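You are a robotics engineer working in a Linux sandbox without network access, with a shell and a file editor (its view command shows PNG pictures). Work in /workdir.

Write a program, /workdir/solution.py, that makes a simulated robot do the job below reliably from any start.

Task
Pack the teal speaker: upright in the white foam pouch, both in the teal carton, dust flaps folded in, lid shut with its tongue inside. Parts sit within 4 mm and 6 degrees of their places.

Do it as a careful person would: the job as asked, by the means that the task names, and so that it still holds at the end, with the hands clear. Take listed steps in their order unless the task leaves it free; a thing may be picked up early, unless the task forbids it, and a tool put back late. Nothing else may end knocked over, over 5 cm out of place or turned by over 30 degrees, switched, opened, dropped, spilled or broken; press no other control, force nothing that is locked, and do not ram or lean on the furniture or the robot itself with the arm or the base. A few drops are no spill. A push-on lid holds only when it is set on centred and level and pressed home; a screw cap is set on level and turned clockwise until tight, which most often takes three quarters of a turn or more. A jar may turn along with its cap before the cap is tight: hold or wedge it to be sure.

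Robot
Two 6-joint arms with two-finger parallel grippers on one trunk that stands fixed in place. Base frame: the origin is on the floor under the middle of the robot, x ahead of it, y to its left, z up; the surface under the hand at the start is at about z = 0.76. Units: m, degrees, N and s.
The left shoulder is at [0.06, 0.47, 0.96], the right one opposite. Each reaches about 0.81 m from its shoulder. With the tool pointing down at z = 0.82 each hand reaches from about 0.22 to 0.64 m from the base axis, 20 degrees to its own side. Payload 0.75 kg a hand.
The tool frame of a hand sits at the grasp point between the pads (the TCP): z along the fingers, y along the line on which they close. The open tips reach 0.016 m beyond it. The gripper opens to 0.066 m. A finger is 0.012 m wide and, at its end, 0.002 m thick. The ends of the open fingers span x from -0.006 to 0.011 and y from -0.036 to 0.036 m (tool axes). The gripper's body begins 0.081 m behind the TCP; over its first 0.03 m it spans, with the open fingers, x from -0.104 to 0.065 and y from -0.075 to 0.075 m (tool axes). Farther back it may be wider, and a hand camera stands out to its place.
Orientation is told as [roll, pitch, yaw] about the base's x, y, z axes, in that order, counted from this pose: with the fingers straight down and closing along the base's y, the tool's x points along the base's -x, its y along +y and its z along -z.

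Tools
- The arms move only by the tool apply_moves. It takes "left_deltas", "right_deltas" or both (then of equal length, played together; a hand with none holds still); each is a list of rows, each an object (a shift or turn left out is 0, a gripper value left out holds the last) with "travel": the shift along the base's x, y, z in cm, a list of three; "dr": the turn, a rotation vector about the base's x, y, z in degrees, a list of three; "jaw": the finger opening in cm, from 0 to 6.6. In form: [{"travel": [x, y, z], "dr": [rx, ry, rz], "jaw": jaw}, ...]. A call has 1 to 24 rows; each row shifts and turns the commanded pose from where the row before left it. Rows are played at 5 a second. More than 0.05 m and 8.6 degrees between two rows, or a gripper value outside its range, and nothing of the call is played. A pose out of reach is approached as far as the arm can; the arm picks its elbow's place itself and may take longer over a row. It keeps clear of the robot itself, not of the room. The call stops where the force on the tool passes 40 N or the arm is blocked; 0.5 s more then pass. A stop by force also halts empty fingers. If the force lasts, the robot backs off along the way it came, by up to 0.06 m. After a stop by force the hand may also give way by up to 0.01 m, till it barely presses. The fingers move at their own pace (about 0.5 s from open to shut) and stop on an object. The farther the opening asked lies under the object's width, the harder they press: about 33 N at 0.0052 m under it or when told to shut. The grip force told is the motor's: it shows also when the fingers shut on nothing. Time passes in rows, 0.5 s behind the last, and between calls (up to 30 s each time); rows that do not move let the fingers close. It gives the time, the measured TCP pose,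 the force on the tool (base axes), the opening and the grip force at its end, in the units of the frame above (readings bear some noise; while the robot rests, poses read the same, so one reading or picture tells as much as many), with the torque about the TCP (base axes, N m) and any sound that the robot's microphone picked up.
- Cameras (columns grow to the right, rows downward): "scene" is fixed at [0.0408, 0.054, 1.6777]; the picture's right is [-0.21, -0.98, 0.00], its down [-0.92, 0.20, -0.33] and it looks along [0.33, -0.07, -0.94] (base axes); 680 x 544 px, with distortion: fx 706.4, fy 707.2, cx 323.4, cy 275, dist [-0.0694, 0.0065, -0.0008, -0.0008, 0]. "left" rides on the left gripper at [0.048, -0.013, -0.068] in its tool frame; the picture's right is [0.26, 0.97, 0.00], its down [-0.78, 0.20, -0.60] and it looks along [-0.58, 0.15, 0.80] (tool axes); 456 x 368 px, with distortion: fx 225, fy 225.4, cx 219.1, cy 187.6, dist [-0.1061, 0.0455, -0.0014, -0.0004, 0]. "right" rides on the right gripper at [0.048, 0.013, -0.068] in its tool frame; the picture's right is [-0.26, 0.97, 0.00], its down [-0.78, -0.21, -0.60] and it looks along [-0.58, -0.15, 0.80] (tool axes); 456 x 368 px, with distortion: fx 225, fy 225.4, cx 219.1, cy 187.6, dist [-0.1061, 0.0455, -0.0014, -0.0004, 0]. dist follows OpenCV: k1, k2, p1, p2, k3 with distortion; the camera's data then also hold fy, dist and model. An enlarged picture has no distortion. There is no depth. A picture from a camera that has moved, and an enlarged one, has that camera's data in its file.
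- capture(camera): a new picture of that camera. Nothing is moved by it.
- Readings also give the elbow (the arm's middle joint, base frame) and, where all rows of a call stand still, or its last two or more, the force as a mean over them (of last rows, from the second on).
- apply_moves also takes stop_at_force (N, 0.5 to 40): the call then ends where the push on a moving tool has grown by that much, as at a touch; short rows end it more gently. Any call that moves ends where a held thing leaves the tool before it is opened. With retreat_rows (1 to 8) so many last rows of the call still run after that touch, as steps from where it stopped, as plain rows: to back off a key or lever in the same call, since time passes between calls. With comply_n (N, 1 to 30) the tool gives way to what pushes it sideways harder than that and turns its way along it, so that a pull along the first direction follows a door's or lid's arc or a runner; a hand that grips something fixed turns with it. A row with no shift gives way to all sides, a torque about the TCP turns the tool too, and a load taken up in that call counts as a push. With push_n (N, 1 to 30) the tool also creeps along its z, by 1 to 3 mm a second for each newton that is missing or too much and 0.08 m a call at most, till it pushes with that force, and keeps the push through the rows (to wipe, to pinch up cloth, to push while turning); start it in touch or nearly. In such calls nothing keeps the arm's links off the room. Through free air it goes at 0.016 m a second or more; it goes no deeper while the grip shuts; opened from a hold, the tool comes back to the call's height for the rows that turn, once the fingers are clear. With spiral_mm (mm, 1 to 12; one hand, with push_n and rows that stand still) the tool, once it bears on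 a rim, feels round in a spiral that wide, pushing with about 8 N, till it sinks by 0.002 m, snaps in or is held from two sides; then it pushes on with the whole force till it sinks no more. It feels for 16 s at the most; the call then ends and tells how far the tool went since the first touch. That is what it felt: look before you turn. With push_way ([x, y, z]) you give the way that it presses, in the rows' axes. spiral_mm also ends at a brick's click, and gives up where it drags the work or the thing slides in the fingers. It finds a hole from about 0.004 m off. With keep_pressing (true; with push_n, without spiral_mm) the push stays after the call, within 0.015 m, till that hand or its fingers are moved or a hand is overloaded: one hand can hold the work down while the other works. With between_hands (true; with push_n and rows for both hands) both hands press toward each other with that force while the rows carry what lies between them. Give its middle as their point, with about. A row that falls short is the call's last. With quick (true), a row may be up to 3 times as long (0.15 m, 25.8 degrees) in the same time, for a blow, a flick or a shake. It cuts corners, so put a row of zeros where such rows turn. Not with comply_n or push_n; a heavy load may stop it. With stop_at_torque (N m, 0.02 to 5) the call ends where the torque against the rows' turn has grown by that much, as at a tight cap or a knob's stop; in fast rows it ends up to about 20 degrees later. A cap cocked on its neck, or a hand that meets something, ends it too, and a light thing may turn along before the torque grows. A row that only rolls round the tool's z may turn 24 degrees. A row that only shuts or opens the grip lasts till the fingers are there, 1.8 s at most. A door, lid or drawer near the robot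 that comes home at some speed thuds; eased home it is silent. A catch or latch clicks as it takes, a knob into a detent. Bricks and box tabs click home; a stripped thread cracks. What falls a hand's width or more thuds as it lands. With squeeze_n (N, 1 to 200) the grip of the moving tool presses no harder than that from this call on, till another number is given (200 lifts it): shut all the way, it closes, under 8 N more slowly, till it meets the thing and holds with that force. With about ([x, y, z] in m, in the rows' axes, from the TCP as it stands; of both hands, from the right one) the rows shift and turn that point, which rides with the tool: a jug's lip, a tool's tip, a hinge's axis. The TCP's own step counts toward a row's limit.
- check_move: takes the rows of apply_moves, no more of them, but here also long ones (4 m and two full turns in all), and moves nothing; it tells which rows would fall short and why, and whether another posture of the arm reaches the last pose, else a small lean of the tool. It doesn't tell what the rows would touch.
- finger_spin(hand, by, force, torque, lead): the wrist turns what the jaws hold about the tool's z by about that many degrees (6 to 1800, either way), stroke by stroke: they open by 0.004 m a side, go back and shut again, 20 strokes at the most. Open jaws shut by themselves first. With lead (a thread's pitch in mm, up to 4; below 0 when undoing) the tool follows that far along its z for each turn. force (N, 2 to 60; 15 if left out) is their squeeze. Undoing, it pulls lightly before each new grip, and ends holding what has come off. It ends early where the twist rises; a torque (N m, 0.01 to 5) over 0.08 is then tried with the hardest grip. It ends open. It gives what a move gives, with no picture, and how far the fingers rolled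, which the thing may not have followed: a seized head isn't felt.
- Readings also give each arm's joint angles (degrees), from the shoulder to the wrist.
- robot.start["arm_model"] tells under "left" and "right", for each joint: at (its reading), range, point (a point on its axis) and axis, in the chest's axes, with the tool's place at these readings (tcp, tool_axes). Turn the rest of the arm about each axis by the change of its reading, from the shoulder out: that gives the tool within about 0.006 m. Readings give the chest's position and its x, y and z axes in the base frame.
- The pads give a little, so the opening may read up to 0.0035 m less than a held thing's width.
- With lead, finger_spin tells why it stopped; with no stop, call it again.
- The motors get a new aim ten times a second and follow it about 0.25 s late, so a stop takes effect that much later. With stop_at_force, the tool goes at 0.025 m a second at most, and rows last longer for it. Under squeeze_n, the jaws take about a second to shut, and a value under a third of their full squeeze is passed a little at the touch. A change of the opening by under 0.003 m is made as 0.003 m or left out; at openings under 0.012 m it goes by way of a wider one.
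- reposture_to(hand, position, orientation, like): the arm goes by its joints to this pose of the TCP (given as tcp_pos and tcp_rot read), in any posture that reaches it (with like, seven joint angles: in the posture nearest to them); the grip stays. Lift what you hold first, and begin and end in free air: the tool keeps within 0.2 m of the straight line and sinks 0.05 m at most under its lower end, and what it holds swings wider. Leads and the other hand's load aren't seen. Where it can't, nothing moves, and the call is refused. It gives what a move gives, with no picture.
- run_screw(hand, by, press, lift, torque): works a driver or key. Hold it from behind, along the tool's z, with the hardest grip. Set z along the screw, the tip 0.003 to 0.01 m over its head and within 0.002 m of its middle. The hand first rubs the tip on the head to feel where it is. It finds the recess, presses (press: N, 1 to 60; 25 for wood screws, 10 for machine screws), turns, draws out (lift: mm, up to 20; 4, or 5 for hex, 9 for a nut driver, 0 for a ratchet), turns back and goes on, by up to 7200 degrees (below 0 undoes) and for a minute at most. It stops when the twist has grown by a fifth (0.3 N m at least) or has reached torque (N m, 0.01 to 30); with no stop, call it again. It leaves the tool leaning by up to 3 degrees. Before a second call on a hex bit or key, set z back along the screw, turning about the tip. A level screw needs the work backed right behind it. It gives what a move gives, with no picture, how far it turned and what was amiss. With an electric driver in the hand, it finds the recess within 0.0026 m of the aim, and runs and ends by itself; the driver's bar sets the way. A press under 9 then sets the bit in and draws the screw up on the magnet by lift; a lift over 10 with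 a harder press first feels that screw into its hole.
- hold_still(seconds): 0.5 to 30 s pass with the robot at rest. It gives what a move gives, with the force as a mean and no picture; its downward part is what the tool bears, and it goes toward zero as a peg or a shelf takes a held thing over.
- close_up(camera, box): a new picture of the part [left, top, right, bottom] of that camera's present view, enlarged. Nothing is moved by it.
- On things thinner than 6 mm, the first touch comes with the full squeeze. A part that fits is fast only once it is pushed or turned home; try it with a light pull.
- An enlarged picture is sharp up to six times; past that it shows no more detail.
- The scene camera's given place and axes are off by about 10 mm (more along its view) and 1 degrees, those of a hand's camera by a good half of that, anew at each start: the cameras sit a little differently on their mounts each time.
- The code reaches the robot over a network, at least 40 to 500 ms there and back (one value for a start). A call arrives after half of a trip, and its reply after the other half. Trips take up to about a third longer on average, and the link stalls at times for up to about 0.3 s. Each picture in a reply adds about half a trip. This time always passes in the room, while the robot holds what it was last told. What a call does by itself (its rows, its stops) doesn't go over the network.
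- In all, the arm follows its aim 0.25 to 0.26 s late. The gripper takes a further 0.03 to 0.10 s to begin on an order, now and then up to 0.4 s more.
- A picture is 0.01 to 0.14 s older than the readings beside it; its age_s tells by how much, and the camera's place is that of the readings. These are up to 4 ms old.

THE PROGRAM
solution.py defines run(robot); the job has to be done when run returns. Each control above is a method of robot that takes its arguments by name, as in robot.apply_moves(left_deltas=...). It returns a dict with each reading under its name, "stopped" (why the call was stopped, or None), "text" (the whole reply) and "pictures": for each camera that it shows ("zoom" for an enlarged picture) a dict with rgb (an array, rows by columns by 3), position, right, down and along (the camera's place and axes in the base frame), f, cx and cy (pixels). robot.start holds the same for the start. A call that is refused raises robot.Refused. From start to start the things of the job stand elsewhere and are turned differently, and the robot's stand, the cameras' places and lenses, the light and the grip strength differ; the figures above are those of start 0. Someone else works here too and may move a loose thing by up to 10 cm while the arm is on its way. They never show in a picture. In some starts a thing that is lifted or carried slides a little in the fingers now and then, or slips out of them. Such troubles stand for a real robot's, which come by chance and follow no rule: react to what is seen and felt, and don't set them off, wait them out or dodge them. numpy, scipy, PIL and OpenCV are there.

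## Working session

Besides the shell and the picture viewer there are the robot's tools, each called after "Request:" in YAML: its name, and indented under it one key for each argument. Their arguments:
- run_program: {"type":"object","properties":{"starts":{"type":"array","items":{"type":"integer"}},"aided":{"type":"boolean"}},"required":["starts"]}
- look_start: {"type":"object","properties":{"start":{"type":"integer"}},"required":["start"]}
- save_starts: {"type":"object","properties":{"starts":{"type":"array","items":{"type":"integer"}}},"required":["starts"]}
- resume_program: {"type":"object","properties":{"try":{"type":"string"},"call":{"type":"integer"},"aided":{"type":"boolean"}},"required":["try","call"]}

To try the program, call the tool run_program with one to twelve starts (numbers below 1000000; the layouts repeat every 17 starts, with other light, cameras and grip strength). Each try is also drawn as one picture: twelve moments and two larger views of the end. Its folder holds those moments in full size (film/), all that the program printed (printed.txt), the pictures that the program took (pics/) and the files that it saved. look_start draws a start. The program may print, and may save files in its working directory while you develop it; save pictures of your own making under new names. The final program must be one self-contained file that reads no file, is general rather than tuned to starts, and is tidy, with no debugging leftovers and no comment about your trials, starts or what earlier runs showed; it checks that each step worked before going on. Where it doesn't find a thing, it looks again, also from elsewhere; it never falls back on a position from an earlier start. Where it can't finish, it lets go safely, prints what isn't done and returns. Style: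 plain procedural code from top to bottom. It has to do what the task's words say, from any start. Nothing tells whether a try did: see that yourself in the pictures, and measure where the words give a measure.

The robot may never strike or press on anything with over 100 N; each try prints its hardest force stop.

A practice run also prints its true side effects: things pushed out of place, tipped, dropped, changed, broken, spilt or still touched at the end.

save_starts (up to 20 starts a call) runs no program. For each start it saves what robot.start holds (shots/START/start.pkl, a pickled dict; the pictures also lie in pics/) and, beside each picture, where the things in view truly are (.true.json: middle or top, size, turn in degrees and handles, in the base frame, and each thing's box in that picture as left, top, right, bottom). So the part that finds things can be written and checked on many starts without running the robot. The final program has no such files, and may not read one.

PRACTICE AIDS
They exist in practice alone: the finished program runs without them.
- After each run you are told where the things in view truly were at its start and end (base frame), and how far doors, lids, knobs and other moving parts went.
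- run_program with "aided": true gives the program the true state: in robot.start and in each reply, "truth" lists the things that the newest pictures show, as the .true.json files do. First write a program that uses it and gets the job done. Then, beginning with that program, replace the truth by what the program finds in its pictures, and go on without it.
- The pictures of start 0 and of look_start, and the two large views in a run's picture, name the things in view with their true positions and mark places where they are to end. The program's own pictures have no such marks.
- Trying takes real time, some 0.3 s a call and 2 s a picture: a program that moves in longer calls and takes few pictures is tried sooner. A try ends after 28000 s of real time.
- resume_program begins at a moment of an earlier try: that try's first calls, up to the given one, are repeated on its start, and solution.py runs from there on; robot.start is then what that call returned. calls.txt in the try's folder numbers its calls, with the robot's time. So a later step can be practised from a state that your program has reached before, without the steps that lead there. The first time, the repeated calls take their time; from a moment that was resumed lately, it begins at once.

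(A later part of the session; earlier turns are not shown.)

```bash
cd /workdir; cat src/c_vision.py src/e_look.py
```

```text
# ---------------------------------------------------------------- vision
# Poses and meshes in this part are in the camera's frame.

def camera_of(pic):
    x = unit(np.asarray(pic['right']))
    z = unit(pic['along'] - x * (x @ pic['along']))
    return frame(np.stack([x, np.cross(z, x), z], 1), pic['position'])


def pixels(pic, P):
    z = np.maximum(P[..., 2], 1e-3)
    x, y = P[..., 0] / z, P[..., 1] / z
    if 'dist' in pic:
        k1, k2, p1, p2, k3 = pic['dist']
        r2 = np.minimum(x * x + y * y, 3)
        g = 1 + r2 * (k1 + r2 * (k2 + r2 * k3))
        x, y = (x * g + 2 * p1 * x * y + p2 * (r2 + 2 * x * x),
                y * g + p1 * (r2 + 2 * y * y) + 2 * p2 * x * y)
    return np.stack([pic['f'] * x + pic['cx'], pic.get('fy', pic['f']) * y + pic['cy']], -1)


def in_view(pic, uv, margin=4):
    return ((uv > margin) & (uv < np.array(pic['rgb'].shape[1::-1]) - 1 - margin)).all(-1)


def channels(pic):
    """Whiteness, tealness and log brightness of a picture."""
    if 'channels' not in pic:
        rgb = cv2.GaussianBlur(pic['rgb'].astype(np.float32), (0, 0), 0.8) / 255
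        teal = np.clip(rgb[..., 1:].min(2) - rgb[..., 0], 0, 1) * 1.6
        pic['channels'] = np.stack([rgb.min(2), teal, np.log(rgb.mean(2) + 0.1)], -1)
    return pic['channels']


def sample(image, uv):
    rows = np.float32(uv).reshape(-1, uv.shape[-2], 2)
    values = [cv2.remap(image, part, None, cv2.INTER_LINEAR, borderMode=cv2.BORDER_REPLICATE)
              for part in np.array_split(rows, 1 + len(rows) // 30000)]
    return np.concatenate(values).reshape(uv.shape[:-1] + image.shape[2:])


def first_hit(mesh, rays):
    """How far along each ray the mesh is met (in ray lengths), its colour there and the triangle."""
    corners = mesh['V'][mesh['F']]
    volume = np.linalg.det(corners)
    front = volume < 0
    corners = corners[front]
    a, b, c = (np.float32(rays) @ np.float32(np.cross(corners[:, i], corners[:, i - 1]).T) for i in range(3))
    nearness = np.where((a >= 0) & (b >= 0) & (c >= 0), (a + b + c) / -volume[front], 0)
    best, face = nearness.max(1), np.flatnonzero(front)[nearness.argmax(1)]
    return 1 / np.maximum(best, 1e-6), np.where(best > 0, mesh['C'][face], NOTHING), face


def pick_rows(table, keep):
    return {key: column[keep] for key, column in table.items()}


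def outline(mesh, T, others=(), step=0.003):
    """The visible edge points P of a mesh at pose T, in the mesh's own frame.

    Each lies at the share u between two vertices. The normal N points from the colour 'low' to
    the colour 'high'.
    """
    mesh = moved(mesh, T)
    V, E, C = mesh['V'], mesh['E'], mesh['C']
    front = np.linalg.det(V[mesh['F']]) < 0
    one, two = front[E[:, 2]], front[E[:, 3]]
    E = E[(one != two) | (one & two & (C[E[:, 2]] != C[E[:, 3]]))]
    start, span = V[E[:, 0]], V[E[:, 1]] - V[E[:, 0]]
    count = np.round(norm(np.cross(unit(start), span), axis=1) / step + 0.15).astype(int)
    k = np.repeat(np.arange(len(E)), count)
    u = (np.concatenate([np.arange(n) for n in count]) + 0.5) / count[k]
    P = start[k] + u[:, None] * span[k]
    N = unit(np.cross(P, span[k]))
    rays = np.concatenate([P + 0.0006 * N, P - 0.0006 * N, P])
    depth, (a, b, _), face = (column.reshape(3, -1) for column in first_hit(join([mesh, *others]), rays))
    hidden = (1 - depth) * norm(P, axis=1)
    keep = (a != b) & (hidden[2] < 0.003) & ((hidden < 0.008) | (face < len(C))).all(0) & (P[:, 2] > 0.02)
    N = np.where((a > b)[:, None], N, -N)
    return pick_rows(dict(P=apply(inv(T), P), N=N @ T[:3, :3], high=np.maximum(a, b), low=np.minimum(a, b),
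                          ends=E[k, :2], u=u[:, None]), keep)


def is_bright(edges):
    return edges['high'] > DARK


def is_strong(edges):
    """Which edge points have a bright colour against a dark one, or teal against any."""
    high, low = edges['high'], edges['low']
    return (high == TEAL) | (low == TEAL) | ((high > DARK) & (low <= DARK))


def contrast(edges, rise):
    """The rise across each edge point in the channels that tell its two colours apart."""
    high, low = edges['high'][:, None], edges['low'][:, None]
    return np.select([high == TEAL, low == TEAL, high == DARK],
                     [rise[..., 1], rise[..., 0] - rise[..., 1], np.abs(rise[..., 2])], rise[..., 0])


def on_screen(pic, T, edges):
    P = apply(T, edges['P'])
    uv = pixels(pic, P)
    along = unit(pixels(pic, P + 1e-4 * np.cross(unit(P), edges['N'] @ T[:3, :3].T)) - uv)
    return uv, np.stack([along[:, 1], -along[:, 0]], 1)


def match_edges(pic, T, edges, reach):
    """For each edge point, the picture's edge within reach pixels: its place, normal and weight."""
    uv, n = on_screen(pic, T, edges)
    each = np.arange(len(uv))
    s = np.arange(-int(reach) - 3.0, int(reach) + 4)
    line = uv[:, None] + s[None, :, None] * n[:, None]
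    profile = sum(sample(channels(pic), line + k * (n[:, None, ::-1] * [1, -1])) for k in (-1.5, 0, 1.5)) / 3
    rise = contrast(edges, profile[:, 2:] - profile[:, :-2])
    peak = (rise[:, 1:-1] >= rise[:, 2:]) & (rise[:, 1:-1] >= rise[:, :-2])
    j = (peak * np.minimum(rise[:, 1:-1], 0.25 + 0.1 * rise[:, 1:-1]) * np.exp(-0.7 * (s[2:-2] / reach) ** 2)).argmax(1)
    a, b, c = (rise[each, j + k] for k in range(3))
    offset = s[j + 2] + np.clip(0.5 * (a - c) / np.minimum(a - 2 * b + c, -1e-6), -0.5, 0.5)
    weight = np.clip((b - 0.015) / 0.08, 0, 1) * peak[each, j] * in_view(pic, uv)
    weight *= np.where((edges['high'] == WHITE) & (edges['low'] == SHADE), 0.5, 1)
    return uv + offset[:, None] * n, n, weight


def fit(pic, build, T, form, others, spread, reach=0.008, use=None):
    """Refine a pose and a form by the picture's edges; spread tells how far each may change.

    Returns both, and the share of the visible outline that the picture bears out.
    """
    middle = frame(p=build(form)['V'].mean(0))
    before, after, x = T @ middle, inv(middle), np.r_[np.zeros(6), form]
    start, prior = x, np.diag(np.asarray(spread) ** -2.0)
    scale = pic['f'] / norm(before[:3, 3])
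    for width in np.geomspace(reach, 0.0008, 7):
        width = max(width * scale, 2.5)
        mesh = build(form)
        edges = outline(mesh, T, others)
        edges = pick_rows(edges, (use or is_bright)(edges))
        if len(edges['P']) < 10:
            return T, form, 0
        goal, n, weight = match_edges(pic, T, edges, width)
        bends = np.zeros((*edges['P'].shape, len(form)))
        for k, change in enumerate(np.eye(len(form))):
            slope = ((build(form + 1e-4 * change)['V'] - mesh['V']) / 1e-4)[edges['ends']]
            bends[..., k] = slope[:, 0] + edges['u'] * (slope[:, 1] - slope[:, 0])

        def miss(x):
            P = apply(before @ from_six(x[:6]) @ after, edges['P'] + bends @ (x[6:] - form))
            return ((pixels(pic, P) - goal) * n).sum(1)

        for part in (0.6, 0.4, 0.3, 0.25):
            r = miss(x)
            J = np.stack([miss(x + 1e-5 * v) - r for v in np.eye(len(x))], 1) / 1e-5
            w = weight / (1 + (r / (part * width)) ** 2) ** 2 / (0.6 * width) ** 2
            x = x - np.linalg.solve(J.T @ (J * w[:, None]) + prior, J.T @ (w * r) + prior @ (x - start))
        good = (np.abs(miss(x)) < max(1.5, 0.0008 * scale)) & (weight > 0.2)
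        T, form = before @ from_six(x[:6]) @ after, x[6:]
    counted = in_view(pic, goal) & (True if use else is_strong(edges))
    return T, form, (good & counted).sum() / max(counted.sum(), 30)


def best_of(fits):
    return max(fits, key=lambda entry: entry[2], default=(None, None, 0))


def support(pic, mesh, T, others, shifts):
    """How well the picture shows each strong edge point in view, from -1 to 1, for each shift."""
    edges = outline(mesh, T, others, step=0.006)
    edges = pick_rows(edges, is_strong(edges))
    if len(edges['P']) < 4:
        return np.zeros((1, len(shifts)))
    across = on_screen(pic, T, edges)[1][:, None] * max(1.5, 0.0025 * pic['f'] / norm(T[:3, 3]))
    uv = pixels(pic, apply(T, edges['P'])[:, None] + shifts)
    rise = sample(channels(pic), uv + across) - sample(channels(pic), uv - across)
    return np.clip(contrast(edges, rise) / 0.25, -1, 1) * in_view(pic, uv)


def search(pic, mesh, T, shifts, yaws, others=()):
    """The best of some shifts and turns about the pose T, as (score, pose)."""
    found = []
    for yaw in yaws:
        score = support(pic, mesh, T @ frame(rz(yaw)), others, shifts @ T[:3, :3].T).mean(0)
        found.append((score.max(), T @ frame(rz(yaw), shifts[score.argmax()])))
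    return max(found, key=lambda entry: entry[0])


def search_folds(pic, T, folds, others):
    """Try all angles of each of the carton's folds in turn for the best match of teal and white.

    White does not speak for a dust flap, as the pale floor may lie behind it.
    """
    rays = apply(T, [0, -0.02, HEIGHT['carton']]) + grid(0.12, 0.003) @ rz(0.3)
    rays = rays[in_view(pic, pixels(pic, rays))]
    white, teal, _ = sample(channels(pic), pixels(pic, rays)[None])[0].T
    teal, white = np.clip((teal - 0.6 * white - 0.1) / 0.1, -1, 1), np.clip((white - 0.35) / 0.1, -1, 1)
    behind, colour_behind, _ = first_hit(join(others), rays)

    def score(trial):
        depth, colour, _ = first_hit(moved(carton_mesh(trial), T), rays)
        colour = np.where(depth < behind, colour, colour_behind)
        gain = np.minimum(white, 0 if part in FLAPS else 1)[colour == WHITE].sum() + teal[colour == TEAL].sum()
        return gain - 20 * min(norm(trial - folds), 0.5)

    for part in (LID, *FLAPS, TONGUE, LID):
        trials = np.tile(folds, (33, 1))
        trials[:, part] = np.linspace(0, OPEN_FOLDS[part] + 12 * DEG, len(trials))
        folds = max([folds, *trials], key=score)
    return folds


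def grid(span, step, axes=2):
    line = np.arange(-span, span + step / 2, step)
    return np.stack(np.meshgrid(line, line, line if axes == 3 else 0), -1).reshape(-1, 3)


def enlarge(robot, name, lens, points, margin=6):
    """An enlarged picture round some points, or None if they are out of the camera's view."""
    size = np.array(lens['rgb'].shape[1::-1])
    uv = pixels(lens, points)
    low, high = np.maximum(uv.min(0) - margin, 0), np.minimum(uv.max(0) + margin, size)
    if (high - low).min() < 20:
        return None
    return robot.close_up(camera=name, box=[int(v) for v in (*low, *high)])['pictures']['zoom']


def padded(mesh, pad):
    """The corners of a box round the mesh."""
    return np.array(list(itertools.product(*zip(mesh['V'].min(0) - pad, mesh['V'].max(0) + pad))))


# ---------------------------------------------------------------- finding the things

MAT_DEPTH = 0.28
FREE = [0.03] * 3 + [0.1] * 3                        # how far a fit may shift and turn a pose
STANDING = [0.03, 0.03, 0.0005, 0.002, 0.002, 0.1]
FORM_SPREAD = {'speaker': [], 'pouch': [1e-4], 'carton': [0.05] * 4, FALLEN: [0.02] * 2}


def new_thing(name):
    thing = dict(name=name, pose=None, touches=0, carried=0, contents=[], seats=np.zeros((0, 2)))
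    reshape(thing, FIRST_FORM[name])
    return thing


def reshape(thing, form):
    """Give a thing its form, its mesh and points along its edges to keep clear of."""
    mesh = BUILD[thing['name']](form)
    ends = mesh['V'][mesh['E'][:, :2]]
    points = np.concatenate([ends[:, 0] + u * (ends[:, 1] - ends[:, 0]) for u in np.linspace(0, 1, 12)])
    points = points[np.unique(np.round(points / 0.008), axis=0, return_index=True)[1]]
    thing.update(form=np.array(form), mesh=mesh, points=points)


def meshes_of(things, view, but=()):
    """The meshes of the things with a known place, as seen from a camera at that pose."""
    return [moved(thing['mesh'], inv(view) @ thing['pose']) for thing in things.values()
            if thing['pose'] is not None and thing['name'] not in but]


def find_on_bench(pic, view, thing):
    """Search a picture of the bench for a thing; returns its pose or None."""
    name, top = thing['name'], HEIGHT[thing['name']]
    white, teal = channels(pic)[..., 0] > 0.3, channels(pic)[..., 1] > 0.3
    share = cv2.blur(np.float32(teal if name == 'speaker' else white | teal), (25, 25))
    shifts, loaded = grid(0.04, 0.004), name == 'carton' and thing['contents']
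    for form in [thing['form'], *LATER_FOLDS] if loaded else [thing['form']]:
        yaws = np.arange(0, {FALLEN: 90, 'pouch': 180}.get(name, 360), 6) * DEG
        if loaded and form[LID] < 120 * DEG:
            yaws = np.arange(-72, 73, 6) * DEG
        mesh, found = BUILD[name](form), []
        for x, y in itertools.product(np.arange(0.25, 0.66, 0.08), np.arange(-0.32, 0.33, 0.08)):
            T = inv(view) @ shift(x, y, TABLE)
            uv = pixels(pic, apply(T, shifts + [0, 0, top]))
            likely = ((sample(share, uv[None])[0] > 0.3) | (name == FALLEN)) & in_view(pic, uv)
            if likely.any():
                found.append(search(pic, mesh, T, shifts[likely], yaws))
        T, _, quality = best_of(fit(pic, BUILD[name], T, form, (), [0.03] * 5 + [0.2] + FORM_SPREAD[name])
                                for _, T in sorted(found, key=lambda entry: -entry[0])[:8])
        if quality > 0.74 and tilt_of(view @ T) < 10 * DEG:
            reshape(thing, form)
            ray = apply(view @ T, [0, 0, top]) - view[:3, 3]
            place = view[:3, 3] + ray * (TABLE + top - view[2, 3]) / ray[2]
            return frame(rz(yaw_of(view @ T)), place - [0, 0, top])
    return None


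def find(arms, thing, pic, view):
    """Search a picture of the scene for a thing, then the bench with the hands' cameras; returns its pose or None."""
    pose = find_on_bench(pic, view, thing)
    for arm in arms if pose is None else ():
        park(arm)
    for arm, aside in itertools.product(arms, (0.18, 0.03)):
        R = ry(5 * DEG) @ DOWN
        H = leaned(arm, frame(R, [0.30, aside * np.sign(arm['shoulder'][1]), TABLE + 0.30]), TIP, 30 * DEG)
        if pose is None and H is not None and not arm['held']:
            move(arm, [H], step=0.045, jaw=WIDE)
            pic = arm['robot'].capture(camera=arm['side'])['pictures'][arm['side']]
            pose = find_on_bench(pic, hand(arm) @ arm['mount'], thing)
            park(arm)
    return pose


def work_area(pic, things):
    """The corners of the patch of the black mat from its near edge to the farthest of the things.

    The near edge may be hidden or dark, so it is reckoned from the far one, where the green bench begins.
    """
    feet = np.concatenate([apply(thing['pose'], rounded(*HALF_SIZE[name], 0, 0)) for name, thing in things.items()])
    low, high = feet.min(0)[:2], feet.max(0)[:2]
    x, y = np.meshgrid(np.arange(0.45, low[0] + MAT_DEPTH + 0.04, 0.002), np.arange(-0.25, 0.25, 0.004))
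    points = apply(inv(camera_of(pic)), np.stack([x, y, np.full_like(x, TABLE)], -1))
    rgb = np.log(sample(np.float32(pic['rgb']), pixels(pic, points)) + 8)
    step = np.float32([[-1] * 8 + [0] * 3 + [1] * 8]) / 8
    greener = np.median(cv2.filter2D(np.clip(rgb[..., 1] - rgb[..., 0], -0.4, 0.4), -1, step), axis=0)
    if greener.max() > 0.08:
        low[0] = min(low[0], x[0, greener.argmax()] - MAT_DEPTH)
    return np.array([low - [0, 0.02], high + [0, 0.02]])


def find_fingers(arm):
    """Find where the camera sits on the hand from the outline of the open fingers.

    They are as dark as the mat, so each pixel is taken from the brightest of all pictures so far.
    """
    form, T = np.array([arm['gap']]), inv(arm['given'])
    pic = arm['robot'].close_up(camera=arm['side'], box=[0, 0, *arm['lens']['rgb'].shape[1::-1]])['pictures']['zoom']
    arm['brightest'] = np.maximum(arm['brightest'], pic['rgb'])
    pic = dict(pic, rgb=arm['brightest'])

    def near_tips(edges):
        return edges['P'][:, 2] > -0.025

    edges = outline(fingers_mesh(form), T, step=0.002)
    edges = pick_rows(edges, near_tips(edges))
    smooth = cv2.GaussianBlur(channels(pic)[..., 2], (0, 0), 1.2)
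    slopes = np.stack([cv2.Sobel(smooth, cv2.CV_32F, 1, 0), cv2.Sobel(smooth, cv2.CV_32F, 0, 1)], -1) / 4
    shifts, scores = grid(0.018, 0.001, axes=3), []
    for some in np.array_split(shifts, 20):
        slope = sample(slopes, pixels(pic, apply(T, edges['P'])[None] + some[:, None]))
        darker = np.maximum(-(slope * on_screen(pic, T, edges)[1]).sum(-1), 0)
        scores.append(np.minimum(darker * (darker / (norm(slope, axis=-1) + 1e-6)) ** 4, 0.06).mean(1))
    T = frame(p=shifts[np.concatenate(scores).argmax()]) @ T
    arm['mount'] = inv(fit(pic, fingers_mesh, T, form, (), [0.01] * 3 + [0.006] * 3 + [1e-6], 0.0015, near_tips)[0])


def calibrate(arm):
    """Find the joints' offsets: things stand upright on the bench and stay put between views."""
    def misses(x):
        trim, out, last = from_six(x[6:]), [x / np.repeat([1.5 * DEG, 0.001, 0.5 * DEG], [6, 3, 3])], {}
        for key, q, seen in arm['views']:
            T = forward(arm, q + x[:6]) @ trim @ arm['mount'] @ seen
            noise = 0.6 * DEG if key[0] == 'carton' else 0.3 * DEG
            out += [T[:2, 2] / noise, [(T[2, 3] - TABLE - HEIGHT[key[0]]) / 0.003]]
            if key in last:
                out.append(to_six(inv(last[key]) @ T)[[0, 1, 2, 5]] / [0.0005, 0.0005, 0.001, 0.2 * DEG])
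            last[key] = T
        return np.concatenate(out)

    x = np.r_[arm['offset'], to_six(arm['trim'])]
    for scale in (8, 1.5):
        x = least_squares(misses, x, loss='cauchy', f_scale=scale, x_scale=0.01, max_nfev=15).x
    arm['offset'], arm['trim'] = x[:6], from_six(x[6:])


def hand_picture(arm, points):
    """An enlarged picture from the hand's camera round some points in the base frame."""
    if arm['held']:
        points = np.r_[points, apply(hand(arm) @ arm['hold'], padded(arm['held']['mesh'], 0.008))]
    pic = enlarge(arm['robot'], arm['side'], arm['lens'], apply(inv(hand(arm) @ arm['mount']), points))
    if pic is None:
        raise Trouble('the %s hand does not see its work' % arm['side'])
    arm['q'] = inverse(arm, camera_of(pic) @ inv(arm['given']))
    return pic, hand(arm) @ arm['mount']


def in_hand(arm):
    """The meshes of the fingers and of what they hold, in the camera's frame."""
    meshes = [fingers_mesh([arm['gap']])]
    if arm['held']:
        meshes.append(moved(arm['held']['mesh'], arm['hold']))
    return [moved(mesh, inv(arm['mount'])) for mesh in meshes]


def check_load(arm):
    if arm['held'] and arm['held']['name'] != 'carton' and arm['gap'] < 0.03:
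        name = arm['held']['name']
        forget_load(arm)
        raise Trouble('the %s is not in the fingers' % name)


def measure_hold(arm, things, pic):
    """See how the load sits in the fingers, where it may have slid or swung; False if it is not made out.

    The empty pouch gives too much to be measured, and the carton is held too near.
    """
    check_load(arm)
    thing = arm['held']
    if thing['name'] == 'carton' or thing['name'] == 'pouch' and not thing['contents']:
        return True
    others = in_hand(arm)[:1] + meshes_of(things, hand(arm) @ arm['mount'])
    spread = [0.01] * 3 + [0.05] * 3 + [0.03] * len(thing['form'])
    changes = [shift(x, 0, z) for z in (0, -0.008) for x in (0, 0.01, -0.01, 0.02, -0.02)]
    for change in changes + [frame(ry(swing * DEG)) for swing in (12, -12, 25, -25)]:
        grip = frame(p=apply(inv(arm['hold']), TIP))
        T, form, quality = fit(pic, BUILD[thing['name']], inv(arm['mount']) @ arm['hold'] @ grip @ change @ inv(grip),
                               thing['form'], others, spread, 0.006, is_bright)
        if quality > 0.6:
            arm['hold'] = arm['mount'] @ T
            reshape(thing, form)
            return True
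    return False


def look(arm, things, name, doubt=0.015, spread=STANDING, needed=True, least=0.62):
    """Measure a standing thing with the hand's camera; doubt is how far off it may be.

    Returns the picture and the thing's pose in the camera's frame.
    """
    thing, top = things[name], HEIGHT[name]
    for doubt in (doubt, 0.07) if needed else (doubt,):
        pic, view = hand_picture(arm, apply(thing['pose'], padded(thing['mesh'], doubt)))
        if arm['held'] and not measure_hold(arm, things, pic):
            raise Trouble('the %s has moved in the fingers' % arm['held']['name'])
        others, form = in_hand(arm) + meshes_of(things, view, but=[name]), thing['form']
        yaws = np.linspace(-1, 1, 7) * min(300 * doubt, 15) * DEG
        T = search(pic, thing['mesh'], inv(view) @ thing['pose'], grid(doubt, 0.002), yaws, others)[1]
        if name == 'carton':
            if needed and thing['contents']:
                form = search_folds(pic, T, form, others + [moved(mesh, T) for mesh in thing['contents']])
            form = np.where(np.abs(form - OPEN_FOLDS) < 10 * DEG, OPEN_FOLDS, form)
        T, form, quality = fit(pic, BUILD[name], T, form, others, spread + FORM_SPREAD[name], min(doubt, 0.008))
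        if quality > least and tilt_of(view @ T) < 10 * DEG:
            break
    else:
        if needed:
            raise Trouble('the %s is not where it was seen before' % name)
        return pic, None
    if spread is FREE and quality > 0.8 and len(arm['views']) < 14:
        arm['views'].append(((name, thing['touches']), arm['q'], T @ shift(z=top)))
        calibrate(arm)
    thing['pose'] = levelled(hand(arm) @ arm['mount'] @ T, top)
    reshape(thing, form)
    return pic, T


def bearing(arm, point):
    return np.arctan2(point[1] - arm['shoulder'][1], point[0] - arm['shoulder'][0])


def viewpoint(arm, thing, yaw, distance, lean=0):
    """A pose from which the hand's camera sees a thing's top past the fingertips, or None."""
    target = apply(thing['pose'], [0, 0, HEIGHT[thing['name']]])
    sight = distance * unit(np.array([-0.25, 0, 1])) + arm['mount'][:3, 3]
    sight += np.array([-0.03, 0, 0.04]) * (thing['name'] == 'carton')
    for lean in np.arange(lean, 50 * DEG, 3 * DEG):
        R = turn(-lean * rz(bearing(arm, target))[:, 1]) @ rz(yaw) @ DOWN
        H = frame(R, target - R @ sight)
        H = shift(z=max(0, TABLE + OVER_ALL + 0.03 * np.sin(lean) - apply(H, TIP)[2])) @ H
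        if reaches(arm, H, spare=8 * DEG):
            return H
    return None


def view_from_above(arm, things, name, yaw=None, doubt=0.02):
    """Move the empty hand over a thing, turned to about that yaw, and look at it."""
    thing = things[name]
    yaw = yaw_of(hand(arm) @ frame(DOWN)) if yaw is None else yaw
    for yaw in (yaw, bearing(arm, thing['pose'][:3, 3])):
        H = viewpoint(arm, thing, yaw, 0.19)
        if H is not None:
            move(arm, [lifted(arm, hand(arm), OVER_ALL), H], step=0.04, jaw=WIDE, squeeze_n=200)
            whole = name == 'pouch' or name == 'carton' and thing['form'][:3].min() > 120 * DEG
            return look(arm, things, name, doubt, FREE if whole else STANDING)
    raise Trouble('the %s arm cannot look at the %s' % (arm['side'], name))


def get_ready(arm, things, name):
    """Calibrate an arm by looking at a thing from several sides."""
    find_fingers(arm)
    for swing, distance, lean in ((0, 0.23, 8), (-80, 0.19, 0), (-20, 0.27, 28), (80, 0.19, 0), (20, 0.18, 0)):
        yaw = bearing(arm, things[name]['pose'][:3, 3]) + swing * DEG
        H = viewpoint(arm, things[name], yaw, distance, lean * DEG)
        if H is not None:
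            move(arm, [H], step=0.04)
            if len(arm['views']) < 3:
                find_fingers(arm)
            look(arm, things, name, 0.025 if arm['views'] else 0.06, FREE)
    arm['ready'] = True
```

```bash
cd /workdir; cat src/f_plan.py src/g_carry.py
```

```text
# ---------------------------------------------------------------- planning

GRIP_DEPTH = {'speaker': 0.017, 'pouch': 0.020, 'carton': 0.017}
GRIP_LINE = {'speaker': -0.0008, 'pouch': 0, 'carton': 0.0343}     # the carton is held by its front wall
OFF_MIDDLE = {'pouch': 0.0023, 'carton': 0.0028}                   # a part that sits farther off is centred
SLIDE = {'pouch': [0.0003], 'carton': [0.00035, 0.0007]}           # how far each slides for a degree of slant
HAND_BOXES = np.array([[(-0.006, -0.041, 0.004), (0.011, 0.041, 0.016)],        # fingers
                       [(-0.013, -0.050, -0.014), (0.014, 0.050, 0.004)],
                       [(-0.023, -0.062, -0.039), (0.019, 0.062, -0.014)],
                       [(-0.030, -0.075, -0.081), (0.026, 0.075, -0.039)],
                       [(0.020, -0.035, -0.100), (0.085, 0.035, -0.052)],       # camera
                       [(-0.104, -0.075, -0.200), (0.085, 0.075, -0.081)]])     # body


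def obstacles(things, but=()):
    points = [apply(thing['pose'], thing['points']) for thing in things.values()
              if thing['pose'] is not None and thing['name'] not in but]
    return np.concatenate(points + [[(0, 0, 1)]])


def room(points, T, boxes):
    """The least distance from some points to boxes that stand at the pose T."""
    P = apply(inv(T), points)[:, None]
    return norm(np.maximum(np.maximum(boxes[:, 0] - P, P - boxes[:, 1]), 0), axis=2).min()


def boxes_of(thing):
    """One box round a thing's body and one round what stands out from its top."""
    V, top = thing['mesh']['V'], HEIGHT[thing['name']]
    body = np.array([*HALF_SIZE[thing['name']], top])
    upper = V[V[:, 2] > top - 0.002]
    return np.array([[body * [-1, -1, 0], body], [upper.min(0), upper.max(0)]])


def room_from_above(points, thing, place):
    """The room round a thing at some place, whatever the heights."""
    return room(points, place, boxes_of(thing) * [1, 1, 0] + [[0, 0, -1], [0, 0, 1]])


def is_overhung(things, name):
    """Whether the carton's lid or a flap is in the way over a thing."""
    points = obstacles(things, but=[name])
    return room_from_above(points[points[:, 2] > TABLE + 0.11], things[name], things[name]['pose']) < 0.006


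def room_for(arm, points, H):
    """The room round a hand at the pose H and round what it holds, which may slide down in the fingers."""
    if not arm['held']:
        return room(points, H, HAND_BOXES)
    load = boxes_of(arm['held']) - [[0, 0, 0.015], [0, 0, 0]]
    return min(room(points, H, HAND_BOXES), room(points, H @ arm['hold'], load))


def pose_cost(arm, points, H, point, most):
    """How awkward a working pose is; infinite where it is out of reach or too tight."""
    near = norm(H[:2, 3] - arm['shoulder'][:2]) < 0.7
    pose = leaned(arm, H, point, most, LOWEST[2] + 3 * DEG) if near else None
    gap = -1 if pose is None else room(np.r_[points, points - [0, 0, 0.03]], pose, HAND_BOXES)
    if gap < 0.004 or not reaches(arm, pose, 3 * DEG):
        return np.inf
    q = joints_for(arm, pose)
    return (tilt_of(pose @ inv(H)) / DEG + max(0, 0.02 - gap) / 0.004
            + (max(0, EASY_ELBOW - q[2]) / (7 * DEG)) ** 2 + (q[5] / (120 * DEG)) ** 2)


def grips(arms, things, name):
    """The ways to hold a thing across its width, as (cost, arm, the thing's pose in the hand)."""
    thing = things[name]
    if thing['pose'] is None:
        return [(0, arm, arm['hold']) for arm in arms if arm['held'] is thing]
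    if is_overhung(things, name):
        return []
    points, found = obstacles(things, but=[name]), []
    middle = [0, GRIP_LINE[name], HEIGHT[name] - GRIP_DEPTH[name]]
    pitches = np.array([0, -10, 10] if name == 'carton' else [0, -10, 10, -20, 20]) * DEG
    for arm, flip, pitch in itertools.product(arms, FLIPS, pitches):
        grip = frame(flip[:3, :3] @ ry(pitch) @ DOWN, middle) @ frame(p=-TIP)
        cost = pose_cost(arm, points, thing['pose'] @ grip, TIP, 5 * DEG) + abs(pitch) / (9 * DEG)
        found += [(cost, arm, inv(grip))] if cost < np.inf else []
    return found


def best_way(options, points, places, heights):
    """The cheapest of some grips to bring a thing down at one of some places, as (cost, arm, hold, place)."""
    best = (np.inf, None, None, None)
    for (cost, arm, hold), place in itertools.product(options, places):
        for height, most, weight in zip(heights, (6 * DEG, 1.5 * DEG), (0.4, 1)):
            if cost < best[0]:
                cost += weight * pose_cost(arm, points, place @ shift(z=height) @ inv(hold), hold[:3, 3], most)
        if cost < best[0]:
            best = (cost, arm, hold, place)
    return best


def way_into(arms, things, name, container):
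    rim = HEIGHT[container]
    places = [] if is_overhung(things, container) else [things[container]['pose'] @ flip for flip in FLIPS]
    return best_way(grips(arms, things, name), obstacles(things, but=[name, container]), places,
                    (rim + 0.006, rim + GRIP_DEPTH[name] - HEIGHT[name]))


def transfers(things):
    return [pair for pair in (('speaker', 'pouch'), ('pouch', 'carton')) if pair[0] in things]


def with_pose(things, name, pose):
    return {**things, name: dict(things[name], pose=pose)}


def at_berth(carton):
    """Whether the carton stands where both arms can work on its lid."""
    off = to_six(inv(carton['berth']) @ carton['pose'])
    return norm(off[:2]) < 0.03 and abs(off[5]) < 9 * DEG


def way_to_berth(arms, things):
    carton, points = things['carton'], obstacles(things, but=['carton'])
    free = room_from_above(points, carton, carton['berth']) > 0.012
    return best_way(grips(arms, things, 'carton'), points, [carton['berth']] * int(free), (0.005, 0))


def hitch(arms, things):
    """How awkward the steps that remain are; a next step that no arm can make counts heavily."""
    cost, most = (min(way_into(arms, things, 'speaker', 'pouch')[0], 60), 8) if 'speaker' in things else (0, 20)
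    if not at_berth(things['carton']):
        cost += min(way_to_berth(arms, things)[0] / 4, most)
        things = with_pose(things, 'carton', things['carton']['berth'])
    return cost + (min(way_into(arms, things, 'pouch', 'carton')[0], most) if 'pouch' in things else 0)


def free_places(arms, things, area, name):
    """Free places for a thing on the bench, those that both arms reach well first."""
    points, found = obstacles(things, but=[name]), []
    if name == 'pouch':
        points = np.r_[points, apply(things['carton']['berth'], things['carton']['points'])]
    for yaw in np.arange(0, 360 if name == 'carton' else 180, 30) * DEG:
        half = np.abs(rz(yaw)[:2, :2]) @ HALF_SIZE[name]
        for x, y in itertools.product(*map(np.arange, area[0] + half, area[1] - half, (0.02, 0.02))):
            place = frame(rz(yaw), [x, y, TABLE])
            gap = room_from_above(points, things[name], place)
            far = max(norm((place[:3, 3] - arm['shoulder'])[:2]) for arm in arms)
            if gap > 0.02:
                found.append((max(far, 0.52) + max(0, 0.055 - gap), place))
    return [place for _, place in sorted(found, key=lambda entry: entry[0])]


def way_aside(arms, things, area, name):
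    """The best place to set a thing down for what follows, as (cost, arm, hold, place)."""
    options, points = grips(arms, things, name), obstacles(things, but=[name])
    places = free_places(arms, things, area, name) if options else []
    if name == 'carton' and way_to_berth(arms, things)[1]:
        places.insert(0, things[name]['berth'])
    best, tried = (np.inf, None, None, None), 0
    for place in places:
        cost, arm, hold, place = best_way(options, points, [place @ flip for flip in FLIPS[:1 + (name != 'carton')]],
                                          (0.02, 0))
        if cost < np.inf:
            cost = cost / 2 + hitch(arms, with_pose(things, name, place))
            best, tried = min(best, (cost, arm, hold, place), key=lambda entry: entry[0]), tried + 1
        if tried > (20 if best[0] < 8 else 100):
            break
    return best


def centring_move(arms, things):
    """A move, as below, for a container in which a part has come to rest near an end, or else None.

    The container is let fall a few millimetres with one end low; the part then slides towards that end.
    """
    thing = things.get('pouch', things['carton'])
    name = thing['name']
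    slants = [-off / slide for off, slide in zip(thing['seats'][:, 0], SLIDE[name]) if abs(off) > OFF_MIDDLE[name]]
    if not slants or thing['carried'] > 6:
        return None
    slant = np.clip(slants[0], -12, 12) * DEG
    place = thing.get('berth', thing['pose']) @ frame(ry(slant), [0, 0, 0.0075 + HALF_SIZE[name][0] * abs(slant)])
    way = best_way(grips(arms, things, name), obstacles(things, but=[name]), [place], (0.02, 0))
    return (name, *way[1:]) if way[0] < 15 else None


def next_move(arms, things, area):
    """What to carry next, as (name, arm, hold, goal); the goal is a container's name or a place.

    The carton goes to its berth while it is still empty, so that nothing shifts in it afterwards.
    """
    name, goal = transfers(things)[0] if transfers(things) else (None, 'carton')
    if goal == 'carton' and not at_berth(things['carton']):
        name, cost, (arm, hold, goal) = 'carton', hitch(arms, things), way_to_berth(arms, things)[1:]
    else:
        cost, arm, hold, _ = way_into(arms, things, name, goal)
    if arm and cost < 7:
        return name, arm, hold, goal
    moves = [(hitch(arms, things), name, arm, hold, goal)] if arm else []
    for other in ('pouch', 'speaker', 'carton'):
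        if other in things and all(move[0] > (7 if other == 'pouch' else 12) for move in moves):
            cost, arm, hold, place = way_aside(arms, things, area, other)
            moves += [(cost + 3 + 3 * things[other]['carried'], other, arm, hold, place)] if arm else []
    if not moves:
        raise Trouble('no arm can move the %s on' % name)
    return min(moves, key=lambda entry: entry[0])[1:]


# ---------------------------------------------------------------- picking and placing

CARRY_HEIGHTS = (0.11, 0.135, 0.16, 0.19, 0.215, 0.24)
SEAT = 0.004                                                         # the height of a container's floor
OPENING = {'speaker': WIDE, 'pouch': WIDE, 'carton': 0.026}
CLEARANCE = {'speaker': 0.006, 'pouch': 0.002, 'carton': 0.008}      # beside each open finger
LIFT = {'speaker': 0.02, 'pouch': 0.02, 'carton': 0.006}             # over the free bench
RELEASE = {'speaker': 0.057, 'pouch': WIDE, 'carton': 0.020}
OVER_RIM = {'pouch': 0.004, 'carton': 0.0075}                        # fingers that open lower would wedge


def travel(arm, things, H, heights, **options):
    """Go to the pose H at the lowest of some heights that clears the things."""
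    points = obstacles(things)
    for height in heights:
        via = [lifted(arm, hand(arm), height), lifted(arm, H, height)]
        if all(room_for(arm, points, hand(arm, q)) > 0.01 for q in line_to(arm, via[1], 0.015, via[0])):
            break
    move(arm, [*via, H], step=0.025 if arm['held'] else 0.035, **options)


def lower(arm, above, H, point, aside=np.inf):
    """Go down from one pose to another; come back and return False if the hand stays high or strays aside."""
    now, sag = hand(arm), arm['sag']
    goal = frame((now @ inv(above))[:3, :3], apply(H, point)) @ frame(p=-apply(H, point)) @ H
    for _ in range(2):
        move(arm, [goal], step=0.012)
        miss = apply(hand(arm), point) - apply(H, point)
        if abs(miss @ H[:3, 1]) > aside:
            break
        if miss[2] < 0.006:
            return True
    arm['sag'] = sag
    move(arm, [now])
    return False


def pick(arm, things, name, hold):
    """Take a thing so that it has the pose 'hold' in the hand."""
    thing, entry = things[name], GRIP_DEPTH[name] + 0.006

    def over(rise, lean):
        return within_reach(arm, shift(z=rise) @ thing['pose'] @ inv(hold), TIP, lean * DEG)

    for _ in range(4):
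        view_from_above(arm, things, name, yaw_of(thing['pose'] @ inv(hold) @ frame(DOWN)), doubt=0.03)
        if room(obstacles(things, but=[name]), over(0, 8), HAND_BOXES) < 0.001:
            raise Trouble('there is no room for the hand round the %s' % name)
        seen = thing['pose']
        move(arm, [over(entry + 0.015, 16)], jaw=OPENING[name])
        look(arm, things, name, doubt=0.008, needed=name != 'carton')
        if norm((thing['pose'] - seen)[:2, 3]) > 0.008:
            continue
        above, astride = over(entry, 10), over(entry - 0.009, 10)
        move(arm, [above], step=0.015)
        settle(arm, above, TIP, within=0.35 * CLEARANCE[name])
        if lower(arm, above, astride, TIP, CLEARANCE[name]) and lower(arm, astride, over(0, 8), TIP):
            break
    else:
        raise Trouble('the fingers do not get round the %s' % name)
    settle(arm, over(0, 8), TIP, within=0.003 if name == 'carton' else 0.0013, below=0.004)
    set_jaw(arm, 0, squeeze_n=25 if name == 'speaker' or thing['contents'] else 3 if name == 'pouch' else 12)
    arm.update(held=thing, hold=inv(hand(arm)) @ thing['pose'], origin=thing['pose'])
    thing.update(pose=None, touches=thing['touches'] + 1)
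    if name == 'pouch' and thing['contents']:
        reshape(thing, [0.92])
    move(arm, [lifted(arm, hand(arm), LIFT[name])], step=0.012)
    check_load(arm)


def let_go(arm):
    """Open the fingers a little and rise; returns the load's last pose."""
    name, pose = arm['held']['name'], hand(arm) @ arm['hold']
    set_jaw(arm, RELEASE[name])
    forget_load(arm)
    move(arm, [lifted(arm, hand(arm), apply(hand(arm), TIP)[2] - TABLE + 0.04)], step=0.015)
    return pose


def load_at(arm, pose, lean):
    return within_reach(arm, pose @ inv(arm['hold']), arm['hold'][:3, 3], lean * DEG)


def set_down(arm, things, place):
    """Stand the load on the bench."""
    thing, lift = arm['held'], LIFT[arm['held']['name']]
    travel(arm, things, load_at(arm, shift(z=lift) @ place, 10), (lift, *CARRY_HEIGHTS))
    measure_hold(arm, things, hand_picture(arm, np.zeros((0, 3)))[0])
    move(arm, [load_at(arm, shift(z=-0.0015) @ place, 3)], step=0.008, touching=True)
    pose = let_go(arm)
    thing.update(pose=frame(rz(yaw_of(pose)), [*pose[:2, 3], TABLE]), carried=thing['carried'] + 1)
    if not thing['contents']:
        view_from_above(arm, things, thing['name'])
    elif not shows_speaker(arm, things, thing['name']):
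        raise Trouble('the speaker is not seen in the %s' % thing['name'])


def side_view(arm, things, container, H):
    """The pose beside H from which the camera best fixes a container's place past the load, and how firmly."""
    thing, points, found = things[container], obstacles(things), [(-np.inf, 0, H)]
    for aside, back, height in itertools.product((-0.115, -0.085, 0.085, 0.115), (-0.035, -0.005, 0.025),
                                                 (0.11, 0.15, 0.19)):
        V = lifted(arm, frame(p=H[:3, :2] @ [back, aside] * [1, 1, 0]) @ H, height)
        if reaches(arm, V) and room_for(arm, points, V) > 0.012:
            T = inv(V @ arm['mount']) @ thing['pose']
            edges = outline(thing['mesh'], T, in_hand(arm), step=0.005)
            seen = is_strong(edges) & in_view(arm['lens'], pixels(arm['lens'], apply(T, edges['P'])), 12)
            rows = np.c_[edges['N'][:, :2], np.cross(edges['P'], edges['N'])[:, 2] / 0.03][seen]
            firmness = np.sqrt(abs(np.linalg.eigvalsh(rows.T @ rows)[0]))
            found.append((firmness - tilt_of(V @ inv(H)) / (15 * DEG) - 8 * height, firmness, V))
    return max(found, key=lambda entry: entry[0])[1:]


def put_into(arm, things, container):
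    """Lower the load into a container till the fingertips are at the rim, and let it go."""
    thing, target, rim = arm['held'], things[container], HEIGHT[container]
    place = way_into([arm], things, thing['name'], container)[3]
    if place is None:
        raise Trouble('the %s arm does not reach the %s' % (arm['side'], container))
    flip = inv(target['pose']) @ place

    def at(height, lean):
        return load_at(arm, target['pose'] @ flip @ shift(z=height), lean)

    def deepest():
        tips = apply(inv(arm['hold']), TIP + [(-0.005, 0, 0), (0.005, 0, 0)])
        return at(rim + OVER_RIM[container] - tips[:, 2].min(), 3)

    firmness, beside = side_view(arm, things, container, at(rim + 0.018, 15))
    if firmness > 2:
        travel(arm, things, beside, CARRY_HEIGHTS)
        look(arm, things, container, doubt=0.006)
    travel(arm, things, at(rim + 0.018, 15), CARRY_HEIGHTS)
    for _ in range(3):
        if not measure_hold(arm, things, hand_picture(arm, np.zeros((0, 3)))[0]):
            raise Trouble('the %s has moved in the fingers' % thing['name'])
        foot, above = arm['hold'][:3, 3], at(rim + 0.008, 8)
        move(arm, [above])
        settle(arm, above, foot, within=0.0012)
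        if lower(arm, above, at(rim - 0.012, 6), foot):
            break
    else:
        raise Trouble('the %s does not enter the %s' % (thing['name'], container))
    target['touches'] += 1
    if not lower(arm, at(rim - 0.012, 6), shift(z=0.004) @ deepest(), foot):
        raise Trouble('the %s sticks in the %s' % (thing['name'], container))
    look(arm, things, container, doubt=0.004, needed=False)
    settle(arm, deepest(), arm['hold'][:3, 3], within=0.001)
    let_go(arm)
    if not is_seated(arm, things, thing['name'], container):
        raise Trouble('the %s is not seen in the %s' % (thing['name'], container))


def shows_speaker(arm, things, container):
    """Look for the knob and key of a speaker that stands on a container's floor.

    Notes how far each part in the container sits from the middle of the one round it.
    """
    pic, T = view_from_above(arm, things, container)
    plain, nested = FIRST_FORM['pouch'], container == 'carton'
    wrap = [moved(pouch_mesh(plain), shift(z=SEAT))] * nested
    others = in_hand(arm) + [moved(things[container]['mesh'], T)]

    def controls(edges):
        return is_strong(edges) & (np.abs(edges['P'][:, :2]) < [0.03, 0.015]).all(1)

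    def rim(edges):
        return edges['P'][:, 2] > HEIGHT['pouch'] - 0.0005

    U, _, quality = best_of(fit(pic, speaker_mesh, T @ shift(z=SEAT * (1 + nested)) @ flip, np.zeros(0),
                                others + [moved(mesh, T) for mesh in wrap], STANDING, 0.007, controls)
                            for flip in FLIPS)
    places = [(inv(T) @ U)[:2, 3]]
    if quality < 0.55 or norm(places[0]) > 0.012:
        return False
    if nested:
        others.append(moved(speaker_mesh(), U))
        P = best_of(fit(pic, pouch_mesh, T @ shift(x, places[0][1] / 2, SEAT), plain, others,
                        STANDING + FORM_SPREAD['pouch'], 0.003, rim) for x in (0, -0.003, 0.003))[0]
        places.insert(0, (inv(T) @ P)[:2, 3])
    things[container].update(contents=[moved(speaker_mesh(), inv(T) @ U), *wrap],
                             seats=np.diff(places, axis=0, prepend=0))
    return True


def is_seated(arm, things, name, container):
    """See whether a thing sits in its container; if so, it is a part of that from now on."""
    things[name]['pose'] = None
    if shows_speaker(arm, things, container):
        del things[name]
    return name not in things
```

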